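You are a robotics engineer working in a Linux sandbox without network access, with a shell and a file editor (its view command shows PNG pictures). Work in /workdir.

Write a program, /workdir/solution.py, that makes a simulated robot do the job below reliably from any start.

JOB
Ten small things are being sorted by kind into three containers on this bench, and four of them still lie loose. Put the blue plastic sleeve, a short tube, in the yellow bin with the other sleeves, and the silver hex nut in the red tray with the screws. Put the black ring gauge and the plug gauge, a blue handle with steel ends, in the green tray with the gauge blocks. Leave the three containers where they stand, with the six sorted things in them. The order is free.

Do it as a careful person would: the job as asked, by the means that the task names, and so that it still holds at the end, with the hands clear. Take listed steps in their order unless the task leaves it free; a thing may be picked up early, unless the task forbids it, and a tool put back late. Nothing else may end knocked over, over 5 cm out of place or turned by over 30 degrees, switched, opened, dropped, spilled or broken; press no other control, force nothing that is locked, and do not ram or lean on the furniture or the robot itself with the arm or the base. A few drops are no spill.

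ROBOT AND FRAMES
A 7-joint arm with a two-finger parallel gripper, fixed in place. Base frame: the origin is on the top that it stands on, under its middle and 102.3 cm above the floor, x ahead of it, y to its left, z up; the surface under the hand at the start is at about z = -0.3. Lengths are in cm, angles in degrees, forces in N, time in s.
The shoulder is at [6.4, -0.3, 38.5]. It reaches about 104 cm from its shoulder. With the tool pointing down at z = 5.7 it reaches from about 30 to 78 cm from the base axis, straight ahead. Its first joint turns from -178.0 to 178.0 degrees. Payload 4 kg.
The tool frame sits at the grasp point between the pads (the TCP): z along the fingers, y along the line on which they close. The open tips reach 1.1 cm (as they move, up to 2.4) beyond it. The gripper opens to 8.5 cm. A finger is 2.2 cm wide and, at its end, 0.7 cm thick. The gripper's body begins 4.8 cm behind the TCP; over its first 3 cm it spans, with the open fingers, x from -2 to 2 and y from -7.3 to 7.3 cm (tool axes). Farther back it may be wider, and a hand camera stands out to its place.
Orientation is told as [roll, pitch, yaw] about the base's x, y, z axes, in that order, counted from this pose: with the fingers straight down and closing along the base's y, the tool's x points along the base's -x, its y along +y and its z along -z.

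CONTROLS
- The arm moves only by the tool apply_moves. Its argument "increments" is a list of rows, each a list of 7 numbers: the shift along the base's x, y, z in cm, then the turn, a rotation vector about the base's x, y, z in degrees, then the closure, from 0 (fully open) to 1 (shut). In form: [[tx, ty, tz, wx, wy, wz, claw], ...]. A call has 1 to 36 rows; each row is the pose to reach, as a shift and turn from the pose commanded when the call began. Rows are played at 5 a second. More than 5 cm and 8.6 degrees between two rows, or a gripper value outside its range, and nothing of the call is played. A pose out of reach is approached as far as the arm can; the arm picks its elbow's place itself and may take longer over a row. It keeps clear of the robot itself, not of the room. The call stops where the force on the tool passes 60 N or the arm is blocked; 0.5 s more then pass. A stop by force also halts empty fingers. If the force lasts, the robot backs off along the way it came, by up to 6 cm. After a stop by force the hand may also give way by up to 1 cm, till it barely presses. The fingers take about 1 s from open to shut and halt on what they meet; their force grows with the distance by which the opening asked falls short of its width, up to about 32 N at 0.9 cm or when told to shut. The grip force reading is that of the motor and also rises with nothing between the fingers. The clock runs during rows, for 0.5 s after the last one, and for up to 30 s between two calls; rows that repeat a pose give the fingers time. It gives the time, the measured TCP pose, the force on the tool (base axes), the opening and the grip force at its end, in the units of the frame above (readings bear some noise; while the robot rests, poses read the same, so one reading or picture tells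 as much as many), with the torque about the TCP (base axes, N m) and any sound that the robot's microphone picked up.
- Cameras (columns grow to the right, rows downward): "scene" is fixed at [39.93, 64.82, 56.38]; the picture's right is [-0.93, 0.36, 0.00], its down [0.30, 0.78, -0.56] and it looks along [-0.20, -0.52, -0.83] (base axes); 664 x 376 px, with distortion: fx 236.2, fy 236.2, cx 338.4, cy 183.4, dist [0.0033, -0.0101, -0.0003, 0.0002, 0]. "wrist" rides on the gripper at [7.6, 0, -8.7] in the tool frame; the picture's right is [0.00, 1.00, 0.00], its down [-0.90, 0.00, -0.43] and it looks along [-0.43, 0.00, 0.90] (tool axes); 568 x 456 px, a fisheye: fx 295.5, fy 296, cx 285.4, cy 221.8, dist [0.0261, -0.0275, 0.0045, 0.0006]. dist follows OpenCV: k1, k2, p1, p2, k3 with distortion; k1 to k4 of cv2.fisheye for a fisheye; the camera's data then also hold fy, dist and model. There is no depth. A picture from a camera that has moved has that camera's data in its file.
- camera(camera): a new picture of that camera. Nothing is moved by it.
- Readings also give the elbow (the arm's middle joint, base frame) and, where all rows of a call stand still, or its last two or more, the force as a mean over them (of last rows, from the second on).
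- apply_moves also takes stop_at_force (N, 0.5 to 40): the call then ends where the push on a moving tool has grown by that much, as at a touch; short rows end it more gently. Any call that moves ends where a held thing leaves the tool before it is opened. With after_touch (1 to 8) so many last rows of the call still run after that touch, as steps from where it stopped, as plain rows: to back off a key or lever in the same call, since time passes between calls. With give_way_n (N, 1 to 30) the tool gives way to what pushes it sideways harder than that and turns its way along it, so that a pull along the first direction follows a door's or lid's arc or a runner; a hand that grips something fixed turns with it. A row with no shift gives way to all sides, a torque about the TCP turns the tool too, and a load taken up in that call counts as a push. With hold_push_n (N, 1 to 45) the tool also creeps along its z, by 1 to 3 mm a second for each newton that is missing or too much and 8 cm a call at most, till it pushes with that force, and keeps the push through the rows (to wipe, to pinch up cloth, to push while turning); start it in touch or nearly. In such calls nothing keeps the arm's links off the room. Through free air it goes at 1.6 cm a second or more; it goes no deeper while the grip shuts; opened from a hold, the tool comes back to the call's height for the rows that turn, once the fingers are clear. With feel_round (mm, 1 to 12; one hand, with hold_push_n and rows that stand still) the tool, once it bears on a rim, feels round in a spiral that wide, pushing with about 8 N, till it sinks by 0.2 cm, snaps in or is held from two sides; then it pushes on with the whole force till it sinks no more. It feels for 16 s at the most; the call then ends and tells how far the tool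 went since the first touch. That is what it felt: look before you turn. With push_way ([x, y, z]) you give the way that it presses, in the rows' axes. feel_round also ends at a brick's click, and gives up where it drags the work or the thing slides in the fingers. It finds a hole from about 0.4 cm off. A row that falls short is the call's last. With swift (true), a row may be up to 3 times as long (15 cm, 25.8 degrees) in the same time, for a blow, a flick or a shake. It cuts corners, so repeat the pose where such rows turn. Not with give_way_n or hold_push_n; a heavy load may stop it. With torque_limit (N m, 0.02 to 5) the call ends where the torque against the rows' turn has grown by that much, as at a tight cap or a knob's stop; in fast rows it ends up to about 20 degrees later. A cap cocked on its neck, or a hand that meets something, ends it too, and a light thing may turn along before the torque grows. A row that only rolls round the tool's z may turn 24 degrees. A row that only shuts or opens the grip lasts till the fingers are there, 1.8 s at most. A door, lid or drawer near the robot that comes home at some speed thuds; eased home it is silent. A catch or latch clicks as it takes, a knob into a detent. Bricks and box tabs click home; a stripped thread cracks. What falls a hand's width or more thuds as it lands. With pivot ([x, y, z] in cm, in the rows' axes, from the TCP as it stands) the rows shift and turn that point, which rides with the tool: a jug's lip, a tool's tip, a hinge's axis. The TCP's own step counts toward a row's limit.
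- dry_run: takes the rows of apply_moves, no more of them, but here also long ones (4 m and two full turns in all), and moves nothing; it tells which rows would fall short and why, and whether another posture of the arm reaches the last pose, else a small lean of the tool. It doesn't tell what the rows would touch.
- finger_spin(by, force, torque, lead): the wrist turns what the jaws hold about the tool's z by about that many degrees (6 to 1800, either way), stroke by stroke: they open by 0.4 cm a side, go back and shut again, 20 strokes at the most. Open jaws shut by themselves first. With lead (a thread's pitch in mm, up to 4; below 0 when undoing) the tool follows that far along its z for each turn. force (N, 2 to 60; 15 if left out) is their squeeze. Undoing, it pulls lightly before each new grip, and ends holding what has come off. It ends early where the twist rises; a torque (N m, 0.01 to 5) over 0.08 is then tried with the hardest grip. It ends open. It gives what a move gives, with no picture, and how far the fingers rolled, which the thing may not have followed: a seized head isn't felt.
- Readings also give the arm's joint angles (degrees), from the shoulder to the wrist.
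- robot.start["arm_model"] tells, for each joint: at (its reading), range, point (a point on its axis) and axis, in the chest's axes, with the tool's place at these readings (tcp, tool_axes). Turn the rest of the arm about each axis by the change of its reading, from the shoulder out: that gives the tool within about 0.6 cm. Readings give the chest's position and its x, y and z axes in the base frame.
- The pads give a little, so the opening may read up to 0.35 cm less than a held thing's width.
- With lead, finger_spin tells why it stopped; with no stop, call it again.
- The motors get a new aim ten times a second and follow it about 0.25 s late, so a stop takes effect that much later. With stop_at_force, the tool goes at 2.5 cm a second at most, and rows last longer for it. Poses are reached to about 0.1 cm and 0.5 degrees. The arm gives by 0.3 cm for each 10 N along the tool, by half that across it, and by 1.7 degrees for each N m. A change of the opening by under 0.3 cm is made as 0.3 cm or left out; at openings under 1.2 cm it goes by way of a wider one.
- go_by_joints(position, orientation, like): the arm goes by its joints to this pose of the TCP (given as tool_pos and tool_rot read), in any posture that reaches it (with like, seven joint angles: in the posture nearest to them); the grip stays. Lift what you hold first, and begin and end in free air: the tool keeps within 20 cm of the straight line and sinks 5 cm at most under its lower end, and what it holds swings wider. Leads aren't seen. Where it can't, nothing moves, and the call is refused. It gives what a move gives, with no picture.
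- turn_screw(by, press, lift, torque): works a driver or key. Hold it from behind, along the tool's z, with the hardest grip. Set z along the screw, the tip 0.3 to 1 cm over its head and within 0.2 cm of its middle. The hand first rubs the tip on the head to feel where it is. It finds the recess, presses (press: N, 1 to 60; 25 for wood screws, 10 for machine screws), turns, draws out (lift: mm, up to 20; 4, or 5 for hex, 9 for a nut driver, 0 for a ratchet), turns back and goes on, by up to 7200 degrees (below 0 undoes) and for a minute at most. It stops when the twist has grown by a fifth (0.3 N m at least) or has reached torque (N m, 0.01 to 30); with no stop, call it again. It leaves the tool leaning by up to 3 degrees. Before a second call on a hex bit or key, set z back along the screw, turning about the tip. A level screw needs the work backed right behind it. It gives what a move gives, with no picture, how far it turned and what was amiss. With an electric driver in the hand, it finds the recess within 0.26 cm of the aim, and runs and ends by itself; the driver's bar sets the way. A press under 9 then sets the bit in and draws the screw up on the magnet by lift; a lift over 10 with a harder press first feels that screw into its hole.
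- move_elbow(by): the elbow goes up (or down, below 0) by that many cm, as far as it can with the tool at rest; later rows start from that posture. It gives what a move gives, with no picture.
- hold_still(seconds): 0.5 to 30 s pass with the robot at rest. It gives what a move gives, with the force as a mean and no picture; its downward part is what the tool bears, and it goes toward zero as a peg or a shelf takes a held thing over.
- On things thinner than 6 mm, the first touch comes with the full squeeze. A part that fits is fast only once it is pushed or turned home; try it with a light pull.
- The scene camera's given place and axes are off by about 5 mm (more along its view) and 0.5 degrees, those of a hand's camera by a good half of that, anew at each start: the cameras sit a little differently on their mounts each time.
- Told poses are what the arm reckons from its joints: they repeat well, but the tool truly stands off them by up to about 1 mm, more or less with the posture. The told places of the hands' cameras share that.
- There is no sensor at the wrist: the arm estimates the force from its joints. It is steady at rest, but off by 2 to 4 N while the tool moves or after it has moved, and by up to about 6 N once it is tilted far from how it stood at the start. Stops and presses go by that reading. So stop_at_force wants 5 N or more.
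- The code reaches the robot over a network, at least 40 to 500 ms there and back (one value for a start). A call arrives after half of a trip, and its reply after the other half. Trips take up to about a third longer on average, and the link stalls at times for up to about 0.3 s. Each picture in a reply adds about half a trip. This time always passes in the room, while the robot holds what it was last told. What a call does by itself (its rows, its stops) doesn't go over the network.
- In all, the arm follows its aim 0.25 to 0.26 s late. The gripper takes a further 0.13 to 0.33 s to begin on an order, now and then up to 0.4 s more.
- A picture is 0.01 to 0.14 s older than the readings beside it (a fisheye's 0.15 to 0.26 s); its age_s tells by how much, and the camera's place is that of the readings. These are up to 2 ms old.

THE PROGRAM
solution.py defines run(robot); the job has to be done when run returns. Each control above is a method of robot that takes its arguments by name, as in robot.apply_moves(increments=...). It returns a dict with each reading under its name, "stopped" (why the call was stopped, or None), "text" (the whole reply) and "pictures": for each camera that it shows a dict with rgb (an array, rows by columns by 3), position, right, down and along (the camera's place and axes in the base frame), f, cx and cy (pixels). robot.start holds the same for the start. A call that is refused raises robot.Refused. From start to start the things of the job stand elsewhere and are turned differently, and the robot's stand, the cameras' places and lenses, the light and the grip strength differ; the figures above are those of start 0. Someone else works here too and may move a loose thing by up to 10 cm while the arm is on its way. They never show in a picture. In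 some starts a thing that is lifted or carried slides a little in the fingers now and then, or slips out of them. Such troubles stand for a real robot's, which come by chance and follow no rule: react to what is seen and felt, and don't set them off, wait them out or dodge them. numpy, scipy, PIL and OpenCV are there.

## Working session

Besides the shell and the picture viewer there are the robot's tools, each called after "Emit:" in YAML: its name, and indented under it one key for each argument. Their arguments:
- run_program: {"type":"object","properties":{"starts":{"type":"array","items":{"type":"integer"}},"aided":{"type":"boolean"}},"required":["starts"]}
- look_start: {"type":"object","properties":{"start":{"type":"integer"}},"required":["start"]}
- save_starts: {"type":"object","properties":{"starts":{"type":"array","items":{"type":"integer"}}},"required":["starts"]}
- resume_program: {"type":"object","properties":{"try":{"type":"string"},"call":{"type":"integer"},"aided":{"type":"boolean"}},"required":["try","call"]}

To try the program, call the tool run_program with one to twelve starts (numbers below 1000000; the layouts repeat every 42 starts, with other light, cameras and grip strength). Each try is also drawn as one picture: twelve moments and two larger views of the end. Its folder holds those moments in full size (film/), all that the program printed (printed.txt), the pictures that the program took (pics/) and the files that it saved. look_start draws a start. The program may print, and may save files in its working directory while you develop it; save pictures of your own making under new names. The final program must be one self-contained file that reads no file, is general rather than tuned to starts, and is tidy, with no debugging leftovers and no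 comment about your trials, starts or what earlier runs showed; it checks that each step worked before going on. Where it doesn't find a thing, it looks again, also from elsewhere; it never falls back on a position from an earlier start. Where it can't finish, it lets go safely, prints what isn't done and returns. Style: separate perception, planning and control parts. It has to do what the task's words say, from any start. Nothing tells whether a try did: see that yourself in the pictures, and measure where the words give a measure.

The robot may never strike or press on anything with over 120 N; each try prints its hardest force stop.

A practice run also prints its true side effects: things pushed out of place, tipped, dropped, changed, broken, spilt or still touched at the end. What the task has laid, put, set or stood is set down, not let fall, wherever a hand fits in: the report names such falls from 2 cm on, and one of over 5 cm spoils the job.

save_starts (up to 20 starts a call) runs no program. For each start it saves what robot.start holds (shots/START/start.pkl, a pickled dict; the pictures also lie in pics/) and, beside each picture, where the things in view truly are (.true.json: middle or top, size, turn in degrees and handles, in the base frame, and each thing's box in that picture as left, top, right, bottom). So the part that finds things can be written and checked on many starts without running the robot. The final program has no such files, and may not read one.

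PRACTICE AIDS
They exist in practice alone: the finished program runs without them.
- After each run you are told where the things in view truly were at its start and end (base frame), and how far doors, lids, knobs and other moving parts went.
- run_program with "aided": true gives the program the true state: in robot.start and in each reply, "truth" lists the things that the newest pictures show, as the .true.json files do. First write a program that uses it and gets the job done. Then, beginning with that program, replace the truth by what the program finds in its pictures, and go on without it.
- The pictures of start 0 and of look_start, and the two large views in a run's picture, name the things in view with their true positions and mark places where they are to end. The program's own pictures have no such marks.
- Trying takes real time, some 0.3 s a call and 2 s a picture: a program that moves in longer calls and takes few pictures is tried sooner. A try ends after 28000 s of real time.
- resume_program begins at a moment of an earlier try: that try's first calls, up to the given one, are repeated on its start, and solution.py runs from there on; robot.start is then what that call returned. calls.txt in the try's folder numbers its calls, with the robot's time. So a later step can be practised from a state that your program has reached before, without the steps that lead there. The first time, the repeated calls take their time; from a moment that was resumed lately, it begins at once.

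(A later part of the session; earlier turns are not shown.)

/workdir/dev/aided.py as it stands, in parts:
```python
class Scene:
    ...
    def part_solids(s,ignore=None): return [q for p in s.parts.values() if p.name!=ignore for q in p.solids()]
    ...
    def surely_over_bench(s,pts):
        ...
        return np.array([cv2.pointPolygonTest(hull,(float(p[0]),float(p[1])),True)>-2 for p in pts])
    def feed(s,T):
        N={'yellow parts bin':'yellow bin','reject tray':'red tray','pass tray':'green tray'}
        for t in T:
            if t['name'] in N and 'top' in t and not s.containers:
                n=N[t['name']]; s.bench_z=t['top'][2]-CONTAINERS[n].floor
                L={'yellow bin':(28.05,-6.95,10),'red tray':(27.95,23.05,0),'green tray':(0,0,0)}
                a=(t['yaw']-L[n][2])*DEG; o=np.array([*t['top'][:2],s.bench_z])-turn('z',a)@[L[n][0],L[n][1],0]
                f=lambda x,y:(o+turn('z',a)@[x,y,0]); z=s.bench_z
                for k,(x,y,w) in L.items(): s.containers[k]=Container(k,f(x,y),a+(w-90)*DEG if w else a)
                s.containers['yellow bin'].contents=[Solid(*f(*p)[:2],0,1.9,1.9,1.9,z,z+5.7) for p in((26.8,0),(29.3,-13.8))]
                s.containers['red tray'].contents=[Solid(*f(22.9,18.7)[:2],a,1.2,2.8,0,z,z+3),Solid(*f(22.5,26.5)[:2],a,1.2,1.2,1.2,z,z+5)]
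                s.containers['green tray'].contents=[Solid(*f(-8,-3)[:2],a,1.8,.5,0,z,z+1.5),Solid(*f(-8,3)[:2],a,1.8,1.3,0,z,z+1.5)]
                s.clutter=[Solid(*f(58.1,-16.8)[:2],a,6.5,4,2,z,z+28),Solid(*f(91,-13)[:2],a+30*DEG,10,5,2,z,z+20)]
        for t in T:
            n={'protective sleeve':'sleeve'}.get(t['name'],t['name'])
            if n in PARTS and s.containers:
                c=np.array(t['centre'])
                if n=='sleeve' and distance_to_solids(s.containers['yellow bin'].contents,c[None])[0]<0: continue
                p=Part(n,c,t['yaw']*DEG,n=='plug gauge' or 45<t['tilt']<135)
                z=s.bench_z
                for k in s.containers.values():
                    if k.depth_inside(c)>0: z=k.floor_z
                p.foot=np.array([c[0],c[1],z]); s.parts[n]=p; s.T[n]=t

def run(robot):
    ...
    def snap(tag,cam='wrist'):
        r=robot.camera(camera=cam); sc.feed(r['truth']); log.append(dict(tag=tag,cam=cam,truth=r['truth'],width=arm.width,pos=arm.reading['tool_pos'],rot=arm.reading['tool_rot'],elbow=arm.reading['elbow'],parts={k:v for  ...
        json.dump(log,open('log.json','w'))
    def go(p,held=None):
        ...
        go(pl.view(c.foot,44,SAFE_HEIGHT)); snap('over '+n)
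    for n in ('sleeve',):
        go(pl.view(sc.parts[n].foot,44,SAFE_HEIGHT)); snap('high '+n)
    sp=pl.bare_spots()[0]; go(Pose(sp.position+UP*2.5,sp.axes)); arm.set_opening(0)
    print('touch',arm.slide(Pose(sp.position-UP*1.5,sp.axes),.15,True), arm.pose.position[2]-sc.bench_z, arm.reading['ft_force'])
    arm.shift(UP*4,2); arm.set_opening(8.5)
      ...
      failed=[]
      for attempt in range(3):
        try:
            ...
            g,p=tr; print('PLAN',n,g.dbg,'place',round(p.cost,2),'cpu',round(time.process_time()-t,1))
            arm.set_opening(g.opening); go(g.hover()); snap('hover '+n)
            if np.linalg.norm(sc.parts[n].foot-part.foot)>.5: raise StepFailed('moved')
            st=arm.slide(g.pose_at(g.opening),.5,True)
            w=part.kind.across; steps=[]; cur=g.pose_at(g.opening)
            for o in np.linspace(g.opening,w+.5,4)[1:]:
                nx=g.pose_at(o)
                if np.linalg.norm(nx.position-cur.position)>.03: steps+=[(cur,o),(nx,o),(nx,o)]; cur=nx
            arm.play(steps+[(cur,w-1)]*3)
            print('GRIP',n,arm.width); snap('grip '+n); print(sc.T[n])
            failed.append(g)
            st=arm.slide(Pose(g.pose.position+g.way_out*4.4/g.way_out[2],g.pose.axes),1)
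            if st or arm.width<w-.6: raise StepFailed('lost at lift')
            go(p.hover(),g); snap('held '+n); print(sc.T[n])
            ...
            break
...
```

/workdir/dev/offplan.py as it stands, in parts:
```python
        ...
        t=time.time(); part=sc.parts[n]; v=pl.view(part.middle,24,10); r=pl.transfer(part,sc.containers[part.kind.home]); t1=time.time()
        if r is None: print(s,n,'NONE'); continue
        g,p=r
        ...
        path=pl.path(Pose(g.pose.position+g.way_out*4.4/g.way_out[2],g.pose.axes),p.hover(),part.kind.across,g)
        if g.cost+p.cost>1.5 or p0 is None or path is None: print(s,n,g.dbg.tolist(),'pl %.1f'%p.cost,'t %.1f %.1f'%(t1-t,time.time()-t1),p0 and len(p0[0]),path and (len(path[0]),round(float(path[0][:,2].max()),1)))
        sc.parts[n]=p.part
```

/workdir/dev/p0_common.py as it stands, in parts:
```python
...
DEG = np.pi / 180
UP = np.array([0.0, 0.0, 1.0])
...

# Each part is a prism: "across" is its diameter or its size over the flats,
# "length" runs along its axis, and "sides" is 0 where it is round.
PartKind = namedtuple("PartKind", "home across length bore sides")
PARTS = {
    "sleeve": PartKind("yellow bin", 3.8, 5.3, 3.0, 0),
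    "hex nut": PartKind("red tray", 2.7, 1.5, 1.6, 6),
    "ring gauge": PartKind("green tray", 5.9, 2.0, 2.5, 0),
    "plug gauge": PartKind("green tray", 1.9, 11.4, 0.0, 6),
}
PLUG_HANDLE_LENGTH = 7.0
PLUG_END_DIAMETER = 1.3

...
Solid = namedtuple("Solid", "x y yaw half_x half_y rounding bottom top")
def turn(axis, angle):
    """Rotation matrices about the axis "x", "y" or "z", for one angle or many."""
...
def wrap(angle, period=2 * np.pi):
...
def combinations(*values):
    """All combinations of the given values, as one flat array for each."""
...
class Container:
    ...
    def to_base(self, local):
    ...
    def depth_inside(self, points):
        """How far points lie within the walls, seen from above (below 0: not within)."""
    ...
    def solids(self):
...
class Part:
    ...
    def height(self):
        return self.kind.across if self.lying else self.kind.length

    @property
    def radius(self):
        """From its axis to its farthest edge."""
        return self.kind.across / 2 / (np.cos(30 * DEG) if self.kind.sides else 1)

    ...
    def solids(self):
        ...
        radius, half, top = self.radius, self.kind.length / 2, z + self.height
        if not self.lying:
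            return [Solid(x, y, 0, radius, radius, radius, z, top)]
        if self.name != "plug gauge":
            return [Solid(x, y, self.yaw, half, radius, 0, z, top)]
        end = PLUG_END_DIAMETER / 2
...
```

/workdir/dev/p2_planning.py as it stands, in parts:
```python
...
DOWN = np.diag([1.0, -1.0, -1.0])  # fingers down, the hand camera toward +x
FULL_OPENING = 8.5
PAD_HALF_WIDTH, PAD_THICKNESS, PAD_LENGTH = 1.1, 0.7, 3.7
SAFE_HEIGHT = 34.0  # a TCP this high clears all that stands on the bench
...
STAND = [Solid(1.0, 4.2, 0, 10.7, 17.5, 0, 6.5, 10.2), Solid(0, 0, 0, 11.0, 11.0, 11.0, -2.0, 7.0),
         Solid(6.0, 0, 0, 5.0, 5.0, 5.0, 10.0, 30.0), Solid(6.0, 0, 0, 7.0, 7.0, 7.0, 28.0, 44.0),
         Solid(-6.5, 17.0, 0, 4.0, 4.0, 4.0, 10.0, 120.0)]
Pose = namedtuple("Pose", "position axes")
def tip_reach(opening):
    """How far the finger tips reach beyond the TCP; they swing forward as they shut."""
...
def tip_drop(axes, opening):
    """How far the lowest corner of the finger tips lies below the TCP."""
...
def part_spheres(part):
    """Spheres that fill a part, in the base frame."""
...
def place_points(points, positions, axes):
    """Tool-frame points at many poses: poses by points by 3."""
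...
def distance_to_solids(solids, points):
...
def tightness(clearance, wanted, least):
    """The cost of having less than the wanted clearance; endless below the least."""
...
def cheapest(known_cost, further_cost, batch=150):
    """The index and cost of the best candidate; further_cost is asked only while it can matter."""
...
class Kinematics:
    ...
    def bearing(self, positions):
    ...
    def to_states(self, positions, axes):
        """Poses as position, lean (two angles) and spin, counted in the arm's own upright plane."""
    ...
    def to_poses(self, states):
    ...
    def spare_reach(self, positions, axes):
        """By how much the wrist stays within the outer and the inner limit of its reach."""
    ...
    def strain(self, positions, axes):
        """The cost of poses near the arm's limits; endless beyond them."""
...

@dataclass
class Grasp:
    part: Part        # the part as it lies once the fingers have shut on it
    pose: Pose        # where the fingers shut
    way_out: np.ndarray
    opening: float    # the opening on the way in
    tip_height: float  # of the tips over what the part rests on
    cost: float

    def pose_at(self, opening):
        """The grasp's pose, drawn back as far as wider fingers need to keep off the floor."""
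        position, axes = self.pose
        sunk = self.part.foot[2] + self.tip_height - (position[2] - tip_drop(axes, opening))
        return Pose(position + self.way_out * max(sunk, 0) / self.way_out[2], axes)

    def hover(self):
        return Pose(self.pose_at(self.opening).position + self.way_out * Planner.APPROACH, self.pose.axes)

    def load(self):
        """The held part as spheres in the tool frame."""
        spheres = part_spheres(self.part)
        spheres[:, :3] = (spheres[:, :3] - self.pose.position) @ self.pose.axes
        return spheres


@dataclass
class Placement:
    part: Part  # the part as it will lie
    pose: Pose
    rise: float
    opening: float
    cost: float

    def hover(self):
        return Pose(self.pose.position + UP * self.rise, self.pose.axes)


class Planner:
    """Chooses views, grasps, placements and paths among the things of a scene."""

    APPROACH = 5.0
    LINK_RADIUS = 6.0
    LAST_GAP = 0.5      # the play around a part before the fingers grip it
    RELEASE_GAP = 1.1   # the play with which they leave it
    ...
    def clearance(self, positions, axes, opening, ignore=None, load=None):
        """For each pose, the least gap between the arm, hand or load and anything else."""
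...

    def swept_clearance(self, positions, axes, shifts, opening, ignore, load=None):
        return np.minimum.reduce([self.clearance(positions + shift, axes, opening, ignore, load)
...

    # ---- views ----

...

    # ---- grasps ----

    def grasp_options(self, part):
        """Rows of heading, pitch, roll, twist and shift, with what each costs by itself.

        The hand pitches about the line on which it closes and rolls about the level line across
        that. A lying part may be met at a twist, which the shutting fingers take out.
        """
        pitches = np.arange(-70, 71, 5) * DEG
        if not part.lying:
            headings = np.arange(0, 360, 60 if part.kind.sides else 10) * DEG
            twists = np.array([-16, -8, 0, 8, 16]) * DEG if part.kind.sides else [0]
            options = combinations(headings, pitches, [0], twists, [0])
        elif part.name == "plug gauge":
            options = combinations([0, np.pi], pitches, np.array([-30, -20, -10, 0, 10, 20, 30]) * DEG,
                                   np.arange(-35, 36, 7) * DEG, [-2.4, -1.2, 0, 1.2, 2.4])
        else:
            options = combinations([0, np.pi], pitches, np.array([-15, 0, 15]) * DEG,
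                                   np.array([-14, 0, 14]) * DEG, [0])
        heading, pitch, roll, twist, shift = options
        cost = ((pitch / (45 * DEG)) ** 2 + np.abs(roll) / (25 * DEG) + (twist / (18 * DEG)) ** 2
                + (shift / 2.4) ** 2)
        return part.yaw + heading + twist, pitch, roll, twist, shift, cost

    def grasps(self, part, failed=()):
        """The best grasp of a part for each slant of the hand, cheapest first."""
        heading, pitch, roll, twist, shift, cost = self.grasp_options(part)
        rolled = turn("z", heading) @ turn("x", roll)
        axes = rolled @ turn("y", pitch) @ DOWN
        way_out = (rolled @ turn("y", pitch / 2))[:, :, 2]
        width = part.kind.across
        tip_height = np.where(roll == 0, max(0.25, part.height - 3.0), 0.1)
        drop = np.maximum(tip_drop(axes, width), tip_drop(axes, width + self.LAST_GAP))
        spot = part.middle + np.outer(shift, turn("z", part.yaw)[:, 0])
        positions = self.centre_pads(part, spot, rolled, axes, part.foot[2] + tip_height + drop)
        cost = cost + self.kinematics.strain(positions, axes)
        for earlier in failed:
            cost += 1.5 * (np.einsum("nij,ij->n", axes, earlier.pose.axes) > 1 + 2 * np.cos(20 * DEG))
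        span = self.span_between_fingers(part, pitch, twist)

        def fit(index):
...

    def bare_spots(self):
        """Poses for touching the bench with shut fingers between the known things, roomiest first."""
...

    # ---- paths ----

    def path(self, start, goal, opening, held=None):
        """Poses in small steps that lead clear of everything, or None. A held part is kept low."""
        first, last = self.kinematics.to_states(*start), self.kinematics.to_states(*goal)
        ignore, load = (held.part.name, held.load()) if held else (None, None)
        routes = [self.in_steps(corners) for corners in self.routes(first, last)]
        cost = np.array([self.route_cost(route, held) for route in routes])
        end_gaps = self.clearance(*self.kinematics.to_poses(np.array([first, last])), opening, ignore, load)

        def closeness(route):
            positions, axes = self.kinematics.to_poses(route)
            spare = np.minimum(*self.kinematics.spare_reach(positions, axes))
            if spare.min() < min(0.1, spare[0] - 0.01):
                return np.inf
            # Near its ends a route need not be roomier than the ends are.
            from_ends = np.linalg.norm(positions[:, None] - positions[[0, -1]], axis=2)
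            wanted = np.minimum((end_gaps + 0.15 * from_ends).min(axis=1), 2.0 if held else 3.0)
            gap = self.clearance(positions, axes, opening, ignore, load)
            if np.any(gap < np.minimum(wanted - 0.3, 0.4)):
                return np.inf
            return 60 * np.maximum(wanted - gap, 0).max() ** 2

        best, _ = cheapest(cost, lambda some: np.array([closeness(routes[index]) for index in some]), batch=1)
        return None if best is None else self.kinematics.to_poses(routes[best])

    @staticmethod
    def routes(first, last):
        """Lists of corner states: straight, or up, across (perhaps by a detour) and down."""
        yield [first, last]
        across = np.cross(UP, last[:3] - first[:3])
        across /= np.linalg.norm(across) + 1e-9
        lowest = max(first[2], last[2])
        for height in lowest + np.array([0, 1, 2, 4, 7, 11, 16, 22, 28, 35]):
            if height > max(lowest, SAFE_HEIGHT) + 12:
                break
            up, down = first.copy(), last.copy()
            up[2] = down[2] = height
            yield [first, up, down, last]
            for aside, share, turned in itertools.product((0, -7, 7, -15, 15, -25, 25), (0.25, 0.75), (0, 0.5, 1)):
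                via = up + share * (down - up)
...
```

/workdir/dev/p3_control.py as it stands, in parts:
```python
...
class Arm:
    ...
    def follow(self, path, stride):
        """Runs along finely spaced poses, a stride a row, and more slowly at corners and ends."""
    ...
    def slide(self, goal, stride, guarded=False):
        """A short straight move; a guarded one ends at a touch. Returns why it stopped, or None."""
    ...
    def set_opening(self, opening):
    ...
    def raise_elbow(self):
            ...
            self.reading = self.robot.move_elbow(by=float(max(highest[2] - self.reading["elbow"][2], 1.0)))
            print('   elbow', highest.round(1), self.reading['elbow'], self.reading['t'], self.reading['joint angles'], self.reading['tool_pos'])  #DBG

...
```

View /workdir/dev/m1.png

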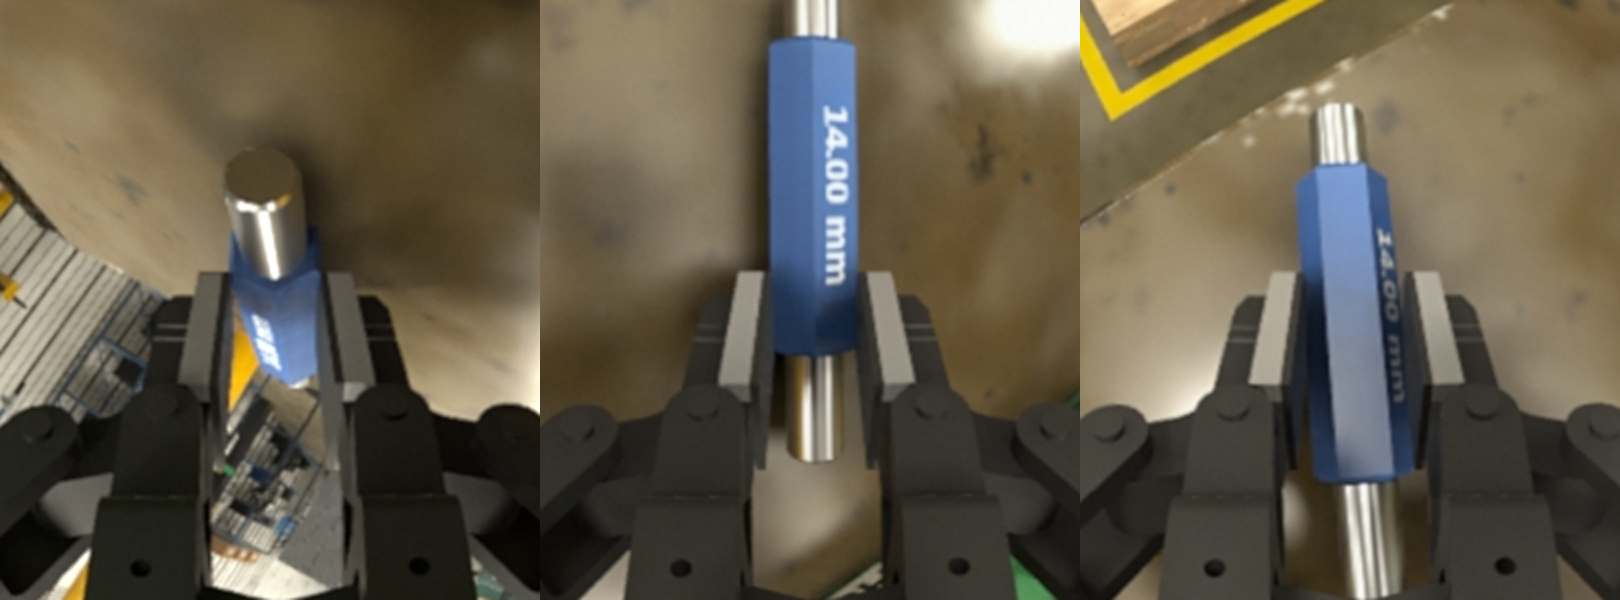

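```bash
cd /workdir/dev; python3 - <<'E'
import re
s=open('p0_common.py').read()
s=s.replace('''# Each part is a prism: "across" is its diameter or its size over the flats,
# "length" runs along its axis, and "sides" is 0 where it is round.
PartKind = namedtuple("PartKind", "home across length bore sides")''','''# Each part is a prism: "length" runs along its axis, and "sides" is 0 where it is round.
PartKind = namedtuple("PartKind", "home diameter length bore sides")''')
s=s.replace('"red tray", 2.7, 1.5, 1.6, 6','"red tray", 3.1, 1.5, 1.8, 6').replace('"green tray", 1.9, 11.4','"green tray", 2.2, 11.4').replace('DIAMETER = 1.3','DIAMETER = 1.4')
s=s.replace('''        return self.kind.across if self.lying else self.kind.length
''','''        if not self.lying:
            return self.kind.length
        return self.kind.diameter * (np.cos(30 * DEG) if self.name == "plug gauge" else 1)
''')
s=s.replace('''        """From its axis to its farthest edge."""
        return self.kind.across / 2 / (np.cos(30 * DEG) if self.kind.sides else 1)''','''        return self.kind.diameter / 2''')
open('p0_common.py','w').write(s)

s=open('p2_planning.py').read()
a=s.index('@dataclass\nclass Grasp'); b=s.index('class Planner')
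s=s[:a]+'''@dataclass
class Grasp:
    part: Part           # the part as it lies once the fingers have shut on it
    pose: Pose           # where the fingers shut
    way_out: np.ndarray  # the line on which the hand comes and goes
    width: float         # of the part between the pads
    opening: float       # on the way in
    tip_height: float    # of the tips over what the part rests on
    firm: bool           # whether it is good for carrying, not just for sliding
    cost: float

    def pose_at(self, opening):
        """The grasp's pose, drawn back as far as wider fingers need to keep off the floor."""
        position, axes = self.pose
        sunk = self.part.foot[2] + self.tip_height - (position[2] - tip_drop(axes, opening))
        return self.raised(max(sunk, 0))

    def raised(self, height):
        return Pose(self.pose.position + self.way_out * height / self.way_out[2], self.pose.axes)

    def load(self):
        """The held part as spheres in the tool frame."""
        spheres = part_spheres(self.part)
        spheres[:, :3] = (spheres[:, :3] - self.pose.position) @ self.pose.axes
        return spheres


@dataclass
class Placement:
    part: Part      # the part as it will lie
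    pose: Pose      # where the fingers open
    rise: float     # how far over that pose the way down begins
    opening: float  # on the way out
    cost: float

    def hover(self):
        return Pose(self.pose.position + UP * self.rise, self.pose.axes)


'''+s[b:]
s=s.replace('''    APPROACH = 5.0
''','''    APPROACH = 5.0      # the height from which the hand comes down on a part
    LIFT = 3.0          # the height to which it first takes the part up
''')
a=s.index('    # ---- grasps ----'); b=s.index('    def bare_spots')
s=s[:a]+'''    # ---- grasps ----

    @staticmethod
    def grasp_options(part):
        """Columns of heading, pitch, roll, twist and shift.

        The hand pitches about the line on which it closes and rolls about the level line across
        that. A lying part may be met at a twist, which the shutting fingers take out, and at a
        shift from its middle.
        """
        pitches = np.arange(-80, 81, 5)
        if not part.lying:
            angles, shifts = (np.arange(0, 360, 10), pitches, [-10, 0, 10], [0]), [0]
        elif part.name == "plug gauge":
            angles = ([0, 180], pitches, np.arange(-30, 31, 10), np.arange(-35, 36, 7))
            shifts = [-2.4, -1.0, 0, 1.0, 2.4]
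        else:
            angles, shifts = ([0, 90, 180, 270], pitches, [-20, -10, 0, 10, 20], [-20, -10, 0, 10, 20]), [0]
        *angles, shift = combinations(*angles, shifts)
        return (*(angle * DEG for angle in angles), shift)

    def grasps(self, part, failed=(), firm_only=True):
        """Yields the best grasp of a part for each slant of the hand, cheapest first."""
        heading, pitch, roll, twist, shift = self.grasp_options(part)
        rolled = turn("z", part.yaw + heading + twist) @ turn("x", roll)
        axes = rolled @ turn("y", pitch) @ DOWN
        way_out = (rolled @ turn("y", pitch * np.abs(pitch) / (100 * DEG)))[:, :, 2]
        width, span = self.width_and_span(part, heading, pitch, twist)
        slim = part.name == "plug gauge"
        tip_height = np.where(slim & (roll != 0), 0.1, max(0.2, part.height - 3.0))
        drop = np.maximum(tip_drop(axes, width), tip_drop(axes, width + self.LAST_GAP))
        spot = part.middle + np.outer(shift, turn("z", part.yaw)[:, 0])
        positions = self.centre_pads(part, spot, rolled, axes, part.foot[2] + tip_height + drop)
        firm = (np.abs(roll) < 25 * DEG) & (np.abs(shift) + np.abs(roll) / (20 * DEG) < 1.6)

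        cost = (self.kinematics.strain(positions, axes) + (pitch / (45 * DEG)) ** 2 + (twist / (18 * DEG)) ** 2
                + np.abs(roll) / ((20 if part.lying else 6) * DEG) + np.abs(shift) / 2)
        if part.kind.sides and not part.lying:
            cost += 0.5 * (wrap(heading, 60 * DEG) / (30 * DEG)) ** 2
        for earlier in failed:
            cost += 1.0 * (np.einsum("nij,ij->n", axes, earlier.pose.axes) > 1 + 2 * np.cos(20 * DEG))
        usable = np.isfinite(cost) & (span < FULL_OPENING - 0.9) & (firm | (not firm_only))

        def fit(index):
            """The further cost and the opening that best balance play and clearance."""
            trials = []
            plays = (1.3, 1.0) if slim and roll[index] else (2.4, 1.7, 1.1, 0.8)
            for play in plays:
                opening = min(span[index] + play, FULL_OPENING)
                lowest = max(tip_drop(axes[index], opening) - drop[index], 0)
                along = np.outer(np.linspace(lowest, self.APPROACH, 6), way_out[index] / way_out[index, 2])
                gap = self.clearance(positions[index] + along, axes[[index] * 6], opening, part.name).min()
                trials.append((6 * tightness(gap, 2.0, 0.1) + 0.9 * (plays[0] - play) ** 2, opening))
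                if gap > 2.0 or gap < -1.0:
                    break
            return min(trials)

        queue = []
        for size in np.unique(width[usable]):
            some = np.flatnonzero(usable & (width == size))
            gaps = self.clearance(positions[some], axes[some], size + self.LAST_GAP, part.name)
            queue += [(total, index, None) for total, index in zip(cost[some] + 6 * tightness(gaps, 2.0, 0.1), some)]
        heapq.heapify(queue)
        slants = set()
        while queue and np.isfinite(queue[0][0]):
            total, index, opening = heapq.heappop(queue)
            if (pitch[index], roll[index], width[index]) in slants:
                continue
            if opening is None:
                extra, opening = fit(index)
                heapq.heappush(queue, (max(total, cost[index] + extra), index, opening))
                continue
            slants.add((pitch[index], roll[index], width[index]))
            yaw = part.yaw + twist[index]
            foot = spot[index] - shift[index] * turn("z", yaw)[:, 0] - UP * part.height / 2
            DBG['g', round(total, 6)] = np.round([heading[index] / DEG, pitch[index] / DEG, roll[index] / DEG, twist[index] / DEG, shift[index], opening, total], 1).tolist()  #DBG
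            yield Grasp(replace(part, foot=foot, yaw=yaw), Pose(positions[index], axes[index]), way_out[index],
                        width[index], opening, tip_height[index], firm[index], total)

    @staticmethod
    def width_and_span(part, heading, pitch, twist):
        """The part's width between the pads, and the opening that just passes over it."""
        by_ends = part.lying & (np.abs(np.sin(heading)) > 0.5)
        width = np.where(by_ends, part.kind.length, part.kind.diameter)
        covered = 2.2 + 2.6 * np.abs(np.sin(pitch))
        return width, width / np.cos(twist) + covered * np.abs(np.tan(twist))

    @staticmethod
    def centre_pads(part, spots, rolled, axes, heights):
        """TCP positions at given heights that centre the pads' overlap with the part on its spots."""
        positions = spots + rolled[:, :, 2] * ((heights - spots[:, 2]) / rolled[:, 2, 2])[:, None]
        tip = tip_reach(part.kind.diameter)
        pad = np.column_stack(combinations(np.linspace(-1, 1, 7) * PAD_HALF_WIDTH, [0],
                                           np.linspace(tip - PAD_LENGTH, tip, 12)))
        points = place_points(pad, positions, axes)
        overlap = points[..., 2] < part.foot[2] + part.height
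        along = np.einsum("npk,nk->np", points - spots[:, None], rolled[:, :, 0])
        middle = (along * overlap).sum(axis=1) / np.maximum(overlap.sum(axis=1), 1)
        return positions - rolled[:, :, 0] * middle[:, None]

    # ---- placements ----

    @staticmethod
    def ways_to_rest(grasp):
        """Yields a grasp as it is and, for a part that has fallen over, turned to stand it up; with costs."""
        part, (position, axes) = grasp.part, grasp.pose
        fallen = part.lying and part.name != "plug gauge"
        yield grasp, 3.0 * fallen
        if fallen and grasp.width == part.kind.diameter:
            for sense in (-1, 1):
                tumble = Rotation.from_rotvec(turn("z", part.yaw)[:, 1] * sense * np.pi / 2).as_matrix()
                upright = replace(part, lying=False)
                pose = Pose(upright.middle + tumble @ (position - part.middle), tumble @ axes)
                sunk = part.foot[2] + 0.1 + tip_drop(pose.axes, grasp.width) - pose.position[2]
                if pose.axes[2, 2] < -0.5 and sunk < 0.9:
                    yield replace(grasp, part=upright, pose=Pose(pose.position + UP * max(sunk, 0), pose.axes)), 0.0

    def placement(self, grasp, container):
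        """The best way to set a grasped part down on a free patch of a container's floor, or None."""
        kind, part = container.kind, grasp.part
        x, y, swing = combinations(np.arange(-10, 11), np.arange(-6, 7), np.arange(0, 360, 10) * DEG)
        feet = container.to_base(np.column_stack([x, y, np.full(len(x), kind.floor)]))
        positions, axes = self.carried_to(grasp, feet, swing)
        load = grasp.load()
        points = place_points(load, positions, axes)
        to_walls = (container.depth_inside(points) - load[:, 3]).min(axis=1)
        others = container.contents + self.scene.part_solids(part.name)
        to_others = (distance_to_solids(others, points) - load[:, 3]).min(axis=1)
        cost = (self.kinematics.strain(positions, axes) + 4 * tightness(to_walls, 2.0, 0.4)
                + 5 * tightness(to_others, 2.5, 0.3))
        if self.scene.more_to_come(part):
            cost += 0.3 * (12 - np.hypot(x, y))
        opening = min(grasp.width + self.RELEASE_GAP, FULL_OPENING)
        rise = kind.height - kind.floor + 2.0
        shifts = np.outer(np.linspace(0, 1, 4) ** 1.5 * rise, UP)
        best, total = cheapest(cost, lambda some: 6 * tightness(np.minimum.reduce(
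            [self.clearance(positions[some] + shift, axes[some], opening, part.name) for shift in shifts]), 2.0, 0.1))
        if best is None:
            return None
        return Placement(replace(part, foot=feet[best], yaw=part.yaw + swing[best]),
                         Pose(positions[best], axes[best]), rise, opening, total)

    @staticmethod
    def carried_to(grasp, feet, swing):
        """The hand's poses with its part on other spots, swung about the upright."""
        swung = turn("z", swing)
        return Pose(feet + swung @ (grasp.pose.position - grasp.part.foot), swung @ grasp.pose.axes)

    def transfer(self, part, container, failed=()):
        """The grasp and the placement that are best together, or None."""
        best, best_cost = None, np.inf
        for grasp in itertools.islice(self.grasps(part, failed), 24):
            if grasp.cost + 0.5 > best_cost:
                break
            for resting, extra in self.ways_to_rest(grasp):
                placement = self.placement(resting, container) if grasp.cost + extra < best_cost else None
                if placement and grasp.cost + extra + placement.cost < best_cost:
                    best, best_cost = (grasp, placement), grasp.cost + extra + placement.cost
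        return best

    def relocation(self, part, failed=()):
        """A grasp and a placement that slide an awkward part to where it is easier to take, or None."""
        distance, way, swing = combinations([0, 2, 4, 6, 9, 12], np.arange(0, 360, 20) * DEG,
                                            np.arange(-60, 61, 15) * DEG)
        moves = turn("z", way)[:, :, 0] * distance[:, None]
        ease = self.awkwardness(part, part.foot + moves, swing)
        gain = self.awkwardness(part, part.foot[None], np.zeros(1))[0] - ease
        ease += distance / 30 + np.abs(swing) / 4
        ease[(gain < 0.3) | ~self.scene.surely_over_bench(part.foot + moves)] = np.inf
        best, best_cost = None, np.inf
        for grasp in itertools.islice(self.grasps(part, failed, firm_only=False), 8):
            load = grasp.load()
            least = min(self.clearance(*self.carried_to(grasp, part.foot[None], np.zeros(1)),
                                       grasp.width, part.name, load)[0] - 0.1, 0.5)

            def sweep_cost(some):
                on_the_way = [self.carried_to(grasp, part.foot + share * moves[some], share * swing[some])
                              for share in np.linspace(0.125, 1, 8)]
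                return np.maximum.reduce([
                    self.kinematics.strain(*poses)
                    + 3 * tightness(self.clearance(*poses, grasp.width, part.name, load), 1.5, least)
                    for poses in on_the_way])

            index, cost = cheapest(ease, sweep_cost, batch=60)
            if grasp.cost + cost < best_cost:
                foot, best_cost = part.foot + moves[index], grasp.cost + cost
                best = grasp, Placement(replace(part, foot=foot, yaw=grasp.part.yaw + swing[index]),
                                        self.carried_to(grasp, foot, swing[index]), self.LIFT,
                                        grasp.width + self.LAST_GAP, cost)
        return best

    def awkwardness(self, part, feet, swing):
        """How hard a part would be to take on other spots, for lack of reach or of room."""
        offset = (feet - self.kinematics.shoulder)[:, :2]
        distance = np.linalg.norm(offset, axis=1)
        crosswise = np.abs(np.sin(part.yaw + swing - self.kinematics.bearing(feet))) * part.lying
        handy = self.kinematics.upper_arm + self.kinematics.forearm + (0 if part.name == "sleeve" else 10)
        room = distance_to_solids(STAND + self.scene.solids(part.name), feet[:, None] + np.outer([1, 6, 12], UP))
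        return (np.maximum(distance + 12 * crosswise - handy, 0) / 3 + np.maximum(22 - distance, 0) / 5
                + 3 * tightness(room - part.radius, np.array([4, 8, 9]), -np.inf).sum(axis=1))

'''+s[b:]
a=s.index('    def swept_clearance'); b=s.index('    # ---- views')
s=s[:a]+s[b:]
a=s.index('    # ---- paths ----')
s=s[:a]+'''    # ---- paths ----

    def path(self, start, goal, opening, held=None):
        """Poses in small steps that lead clear of everything, or None."""
        first, last = self.kinematics.to_states(*start), self.kinematics.to_states(*goal)
        ignore, load = (held.part.name, held.load()) if held else (None, None)
        routes = list(self.routes(first, last))
        end_gaps = self.clearance(*self.kinematics.to_poses(np.array([first, last])), opening, ignore, load)

        def hazard(corners):
            positions, axes = self.kinematics.to_poses(self.in_steps(corners))
            spare = np.minimum(*self.kinematics.spare_reach(positions, axes))
            if spare.min() < min(0.1, spare[0] - 0.01):
                return np.inf
            # Near its ends a route need not be roomier than the ends are.
            from_ends = np.linalg.norm(positions[:, None] - positions[[0, -1]], axis=2)
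            wanted = np.minimum((end_gaps + 0.15 * from_ends).min(axis=1), 2.0 if held else 3.0)
            gap = self.clearance(positions, axes, opening, ignore, load)
            if held:
                over_bench = place_points(load, positions, axes)[..., 2] - load[:, 3] - self.scene.bench_z
                gap = np.minimum(gap, over_bench.min(axis=1))
            if np.any(gap < np.minimum(wanted - 0.3, 0.4)):
                return np.inf
            return 80 * np.maximum(wanted - gap, 0).max() ** 2 + (self.exposure(positions, held.part) if held else 0)

        effort = np.array([self.effort(corners, held) for corners in routes])
        best, _ = cheapest(effort, lambda some: np.array([hazard(routes[index]) for index in some]), batch=1)
        return None if best is None else self.kinematics.to_poses(self.in_steps(routes[best]))

    def straight_path(self, start, goal):
        ends = np.array([self.kinematics.to_states(*start), self.kinematics.to_states(*goal)])
        return self.kinematics.to_poses(self.in_steps(ends))

    @staticmethod
    def routes(first, last):
        """Yields the corner states of routes: straight, or up, across and down, also by a detour."""
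        def at(state, height):
            return np.array([*state[:2], height, *state[3:]])

        yield np.array([first, last])
        across = np.cross(UP, last[:3] - first[:3])
        across /= np.linalg.norm(across) + 1e-9
        lowest = max(first[2], last[2])
        heights = lowest + np.array([0, 1.5, 4, 8, 14, 22, 33])
        for height in heights[heights < max(lowest, SAFE_HEIGHT) + 12]:
            yield np.array([first, at(first, height), at(last, height), last])
            for aside, share, turned in itertools.product((0, -7, 7, -15, 15, -25, 25), (0.2, 0.45, 0.65, 0.8),
                                                          (0, 0.5, 1)):
                via = first + np.repeat([share, turned], 3) * (last - first)
                via[:3] += aside * across
                for rise_from in (at(first, height), at(via, first[2])):
                    yield np.array([first, rise_from, at(via, height), at(last, height), last])

    @staticmethod
    def step_counts(corners):
        legs = np.diff(corners, axis=0)
        return np.maximum(np.linalg.norm(legs[:, :3], axis=1) / 1.4, np.linalg.norm(legs[:, 3:], axis=1) / (3.5 * DEG))

    def in_steps(self, corners):
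        legs = [np.linspace(a, b, int(np.ceil(count)) + 1)[1:]
                for a, b, count in zip(corners, corners[1:], self.step_counts(corners))]
        return np.vstack([corners[0], *legs])

    def effort(self, corners, held):
        """A route's length; with a part in hand, weighted by how far the part could fall."""
        heights = (corners[1:, 2] + corners[:-1, 2]) / 2 - corners[:, 2].min()
        return self.step_counts(corners) @ (1 + heights * (0.4 if held else 0))

    def exposure(self, positions, part):
        """The cost of carrying a part over the wrong containers or past the bench's edge."""
        cost = 3.0 * np.sum(~self.scene.surely_over_bench(positions))
        for container in self.scene.containers.values():
            if container.name != part.kind.home:
                cost += 0.5 * container.kind.height * np.sum(container.depth_inside(positions) > -2)
        return cost


'''
s=s.replace('LAST_GAP = 0.5 ','LAST_GAP = 0.4 ')
open('p2_planning.py','w').write(s)

s=open('dbg.py').read()
s='''DBG = {}
def log(*a):
    with open('dbg.txt', 'a') as f: print(*a, file=f)
'''+s.replace('print(','log(')
open('dbg.py','w').write(s)
s=open('p3_control.py').read().replace("print('   elbow'","log('   elbow'"); open('p3_control.py','w').write(s)
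s=open('aided.py').read()
s=s.replace('log=[]','LOG=[]').replace('log.append','LOG.append').replace('json.dump(log','json.dump(LOG').replace('print(','log(')
s=s.replace("    def feed","""    def more_to_come(s,part): return any(p.name!=part.name and p.kind.home==part.kind.home and s.containers[p.kind.home].depth_inside(p.foot)<0 for p in s.parts.values())
    def feed""")
s=s.replace("Solid(*f(58.1,-16.8)[:2],a,6.5,4,2,z,z+28)","Solid(*f(58.1,-16.8)[:2],a,6,3.2,2.5,z,z+28)")
s=s.replace("for attempt in range(3)","for attempt in range(5)")
s=s.replace("""            if tr is None: log('NO PLAN',n); break
""","""            drag=tr is None
            if drag: tr=pl.relocation(part,failed)
            if tr is None: log('NO PLAN',n); break
""").replace("g.dbg,","DBG['g',round(g.cost,6)],'DRAG'*drag,").replace("go(g.hover())","go(g.raised(5))").replace("w=part.kind.across","w=g.width").replace("w+.5,4","w+.4,4").replace("(cur,w-1)","(cur,w-1.4)")
s=s.replace("""            failed.append(g)
            st=arm.slide(Pose(g.pose.position+g.way_out*4.4/g.way_out[2],g.pose.axes),1)
""","""            if drag:
                arm.follow(pl.straight_path(arm.pose,p.pose),1); arm.set_opening(p.opening); arm.slide(Pose(p.pose.position-p.pose.axes[:,2]*4,p.pose.axes),1); sc.parts[n]=p.part; log('DRAGGED',p.part); continue
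            st=arm.slide(g.raised(3),1)
""")
open('aided.py','w').write(s)
s=open('offplan.py').read()
s=s.replace("        if r is None: print","        drag=r is None\n        if drag: r=pl.relocation(part)\n        if r is None: print")
s=s.replace("        g,p=r\n","""        g,p=r
        if drag:
            print(s,n,'DRAG',DBG['g',round(g.cost,6)],(p.part.foot-part.foot).round(1),round((p.part.yaw-part.yaw)/DEG)); part=sc.parts[n]=p.part; r=pl.transfer(part,sc.containers[part.kind.home])
            if r is None: print('   still NONE'); continue
            g,p=r
""").replace("g.hover()","g.raised(5)").replace("Pose(g.pose.position+g.way_out*4.4/g.way_out[2],g.pose.axes)","g.raised(3)").replace("part.kind.across","g.width").replace("g.dbg.tolist()","DBG['g',round(g.cost,6)]").replace(">1.5 or",">3.5 or drag or")
open('offplan.py','w').write(s)
E
cat p0_common.py p2_planning.py p3_control.py dbg.py aided.py > ../solution.py
python3 offplan.py $(seq 0 14) > o1.txt 2>&1 & python3 offplan.py $(seq 15 29) > o2.txt 2>&1; wait; cat o1.txt o2.txt
```

```text
4 ring gauge [200.0, -40.0, 0.0, 0.0, 0.0, 8.3, 2.1] pl 1.9 t 0.3 0.1 6 (22, 6.6)
4 plug gauge [180.0, -15.0, 20.0, 0.0, 0.0, 3.5, 1.3] pl 2.5 t 0.6 0.1 15 (23, 7.4)
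6 plug gauge [0.0, -40.0, -20.0, -28.0, 0.0, 5.9, 4.4] pl 4.1 t 0.5 0.2 23 (30, 8.7)
7 plug gauge [180.0, -35.0, -20.0, 0.0, 0.0, 3.5, 1.7] pl 3.3 t 0.7 0.1 15 (15, 7.0)
8 plug gauge [180.0, -30.0, -20.0, -21.0, 0.0, 5.0, 3.3] pl 2.2 t 0.4 0.1 17 (18, 6.7)
9 hex nut [350.0, -60.0, 0.0, 0.0, 0.0, 5.5, 4.2] pl 0.2 t 0.3 1.6 18 (64, 8.0)
16 plug gauge [0.0, -45.0, 10.0, -7.0, 0.0, 4.0, 2.2] pl 2.2 t 0.6 0.1 6 (26, 6.8)
19 plug gauge [180.0, -50.0, -20.0, -35.0, 0.0, 6.9, 6.7] pl 4.3 t 0.2 0.1 12 (17, 6.8)
20 ring gauge [180.0, -55.0, 10.0, 0.0, 0.0, 8.3, 4.1] pl 2.1 t 0.2 0.1 8 (32, 8.5)
20 plug gauge [180.0, -30.0, -20.0, -7.0, 0.0, 3.9, 2.0] pl 3.5 t 0.7 0.1 18 (22, 7.5)
21 plug gauge [0.0, -45.0, 20.0, 35.0, 0.0, 6.8, 6.4] pl 1.0 t 0.2 0.2 13 (40, 7.2)
22 plug gauge [0.0, -15.0, 20.0, 14.0, 0.0, 4.3, 2.5] pl 2.8 t 0.5 0.1 25 (27, 7.6)
26 plug gauge [0.0, -55.0, -20.0, -14.0, 0.0, 4.6, 3.9] pl 4.1 t 0.4 0.1 16 (23, 6.5)
27 plug gauge [0.0, -60.0, -10.0, 35.0, -1.0, 6.8, 10.2] pl 5.1 t 0.2 0.1 10 (13, 6.2)
28 plug gauge NONE
29 plug gauge [180.0, -50.0, -20.0, -35.0, 0.0, 6.9, 6.8] pl 4.3 t 0.1 0.1 16 (16, 6.5)
```

```bash
cd /workdir/dev; python3 - <<'E'
s=open('p2_planning.py').read()
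s=s.replace("firm = (np.abs(roll) < 25 * DEG) & (np.abs(shift) + np.abs(roll) / (20 * DEG) < 1.6)","firm = (np.maximum(np.abs(roll), np.abs(twist)) < 25 * DEG) & (np.abs(shift) + np.abs(roll) / (20 * DEG) < 1.6)")
open('p2_planning.py','w').write(s)
E
cat p0_common.py p2_planning.py p3_control.py dbg.py aided.py > ../solution.py; python3 offplan.py 6 19 21 27 29
```

```text
6 plug gauge [0.0, -35.0, -20.0, -21.0, 0.0, 5.1, 3.8] pl 5.0 t 0.4 0.1 24 (30, 8.7)
19 plug gauge DRAG [180.0, -45.0, -30.0, -21.0, 0.0, 5.2, 4.6] [-4.5 -7.8  0. ] -66
19 plug gauge [180.0, -35.0, 0.0, 0.0, 0.0, 4.6, 0.6] pl 3.3 t 0.1 1.0 5 (18, 6.6)
21 plug gauge DRAG [0.0, -35.0, 30.0, 14.0, -2.4, 4.5, 4.7] [-6.  10.4  0. ] 44
21 plug gauge [0.0, -30.0, 0.0, 0.0, 0.0, 4.6, 0.4] pl 0.9 t 0.1 0.6 10 (44, 6.9)
27 plug gauge DRAG [0.0, -60.0, -20.0, 35.0, -2.4, 7.1, 8.5] [-8.5  3.1  0. ] 80
27 plug gauge [0.0, -30.0, -20.0, 0.0, 0.0, 3.5, 1.6] pl 2.9 t 0.1 1.1 12 (15, 6.9)
29 plug gauge DRAG [180.0, -40.0, -30.0, -28.0, 0.0, 5.9, 5.1] [-11.3  -4.1   0. ] -88
29 plug gauge [180.0, -30.0, 0.0, 0.0, 0.0, 4.6, 0.5] pl 3.0 t 0.1 1.0 8 (18, 6.3)
```

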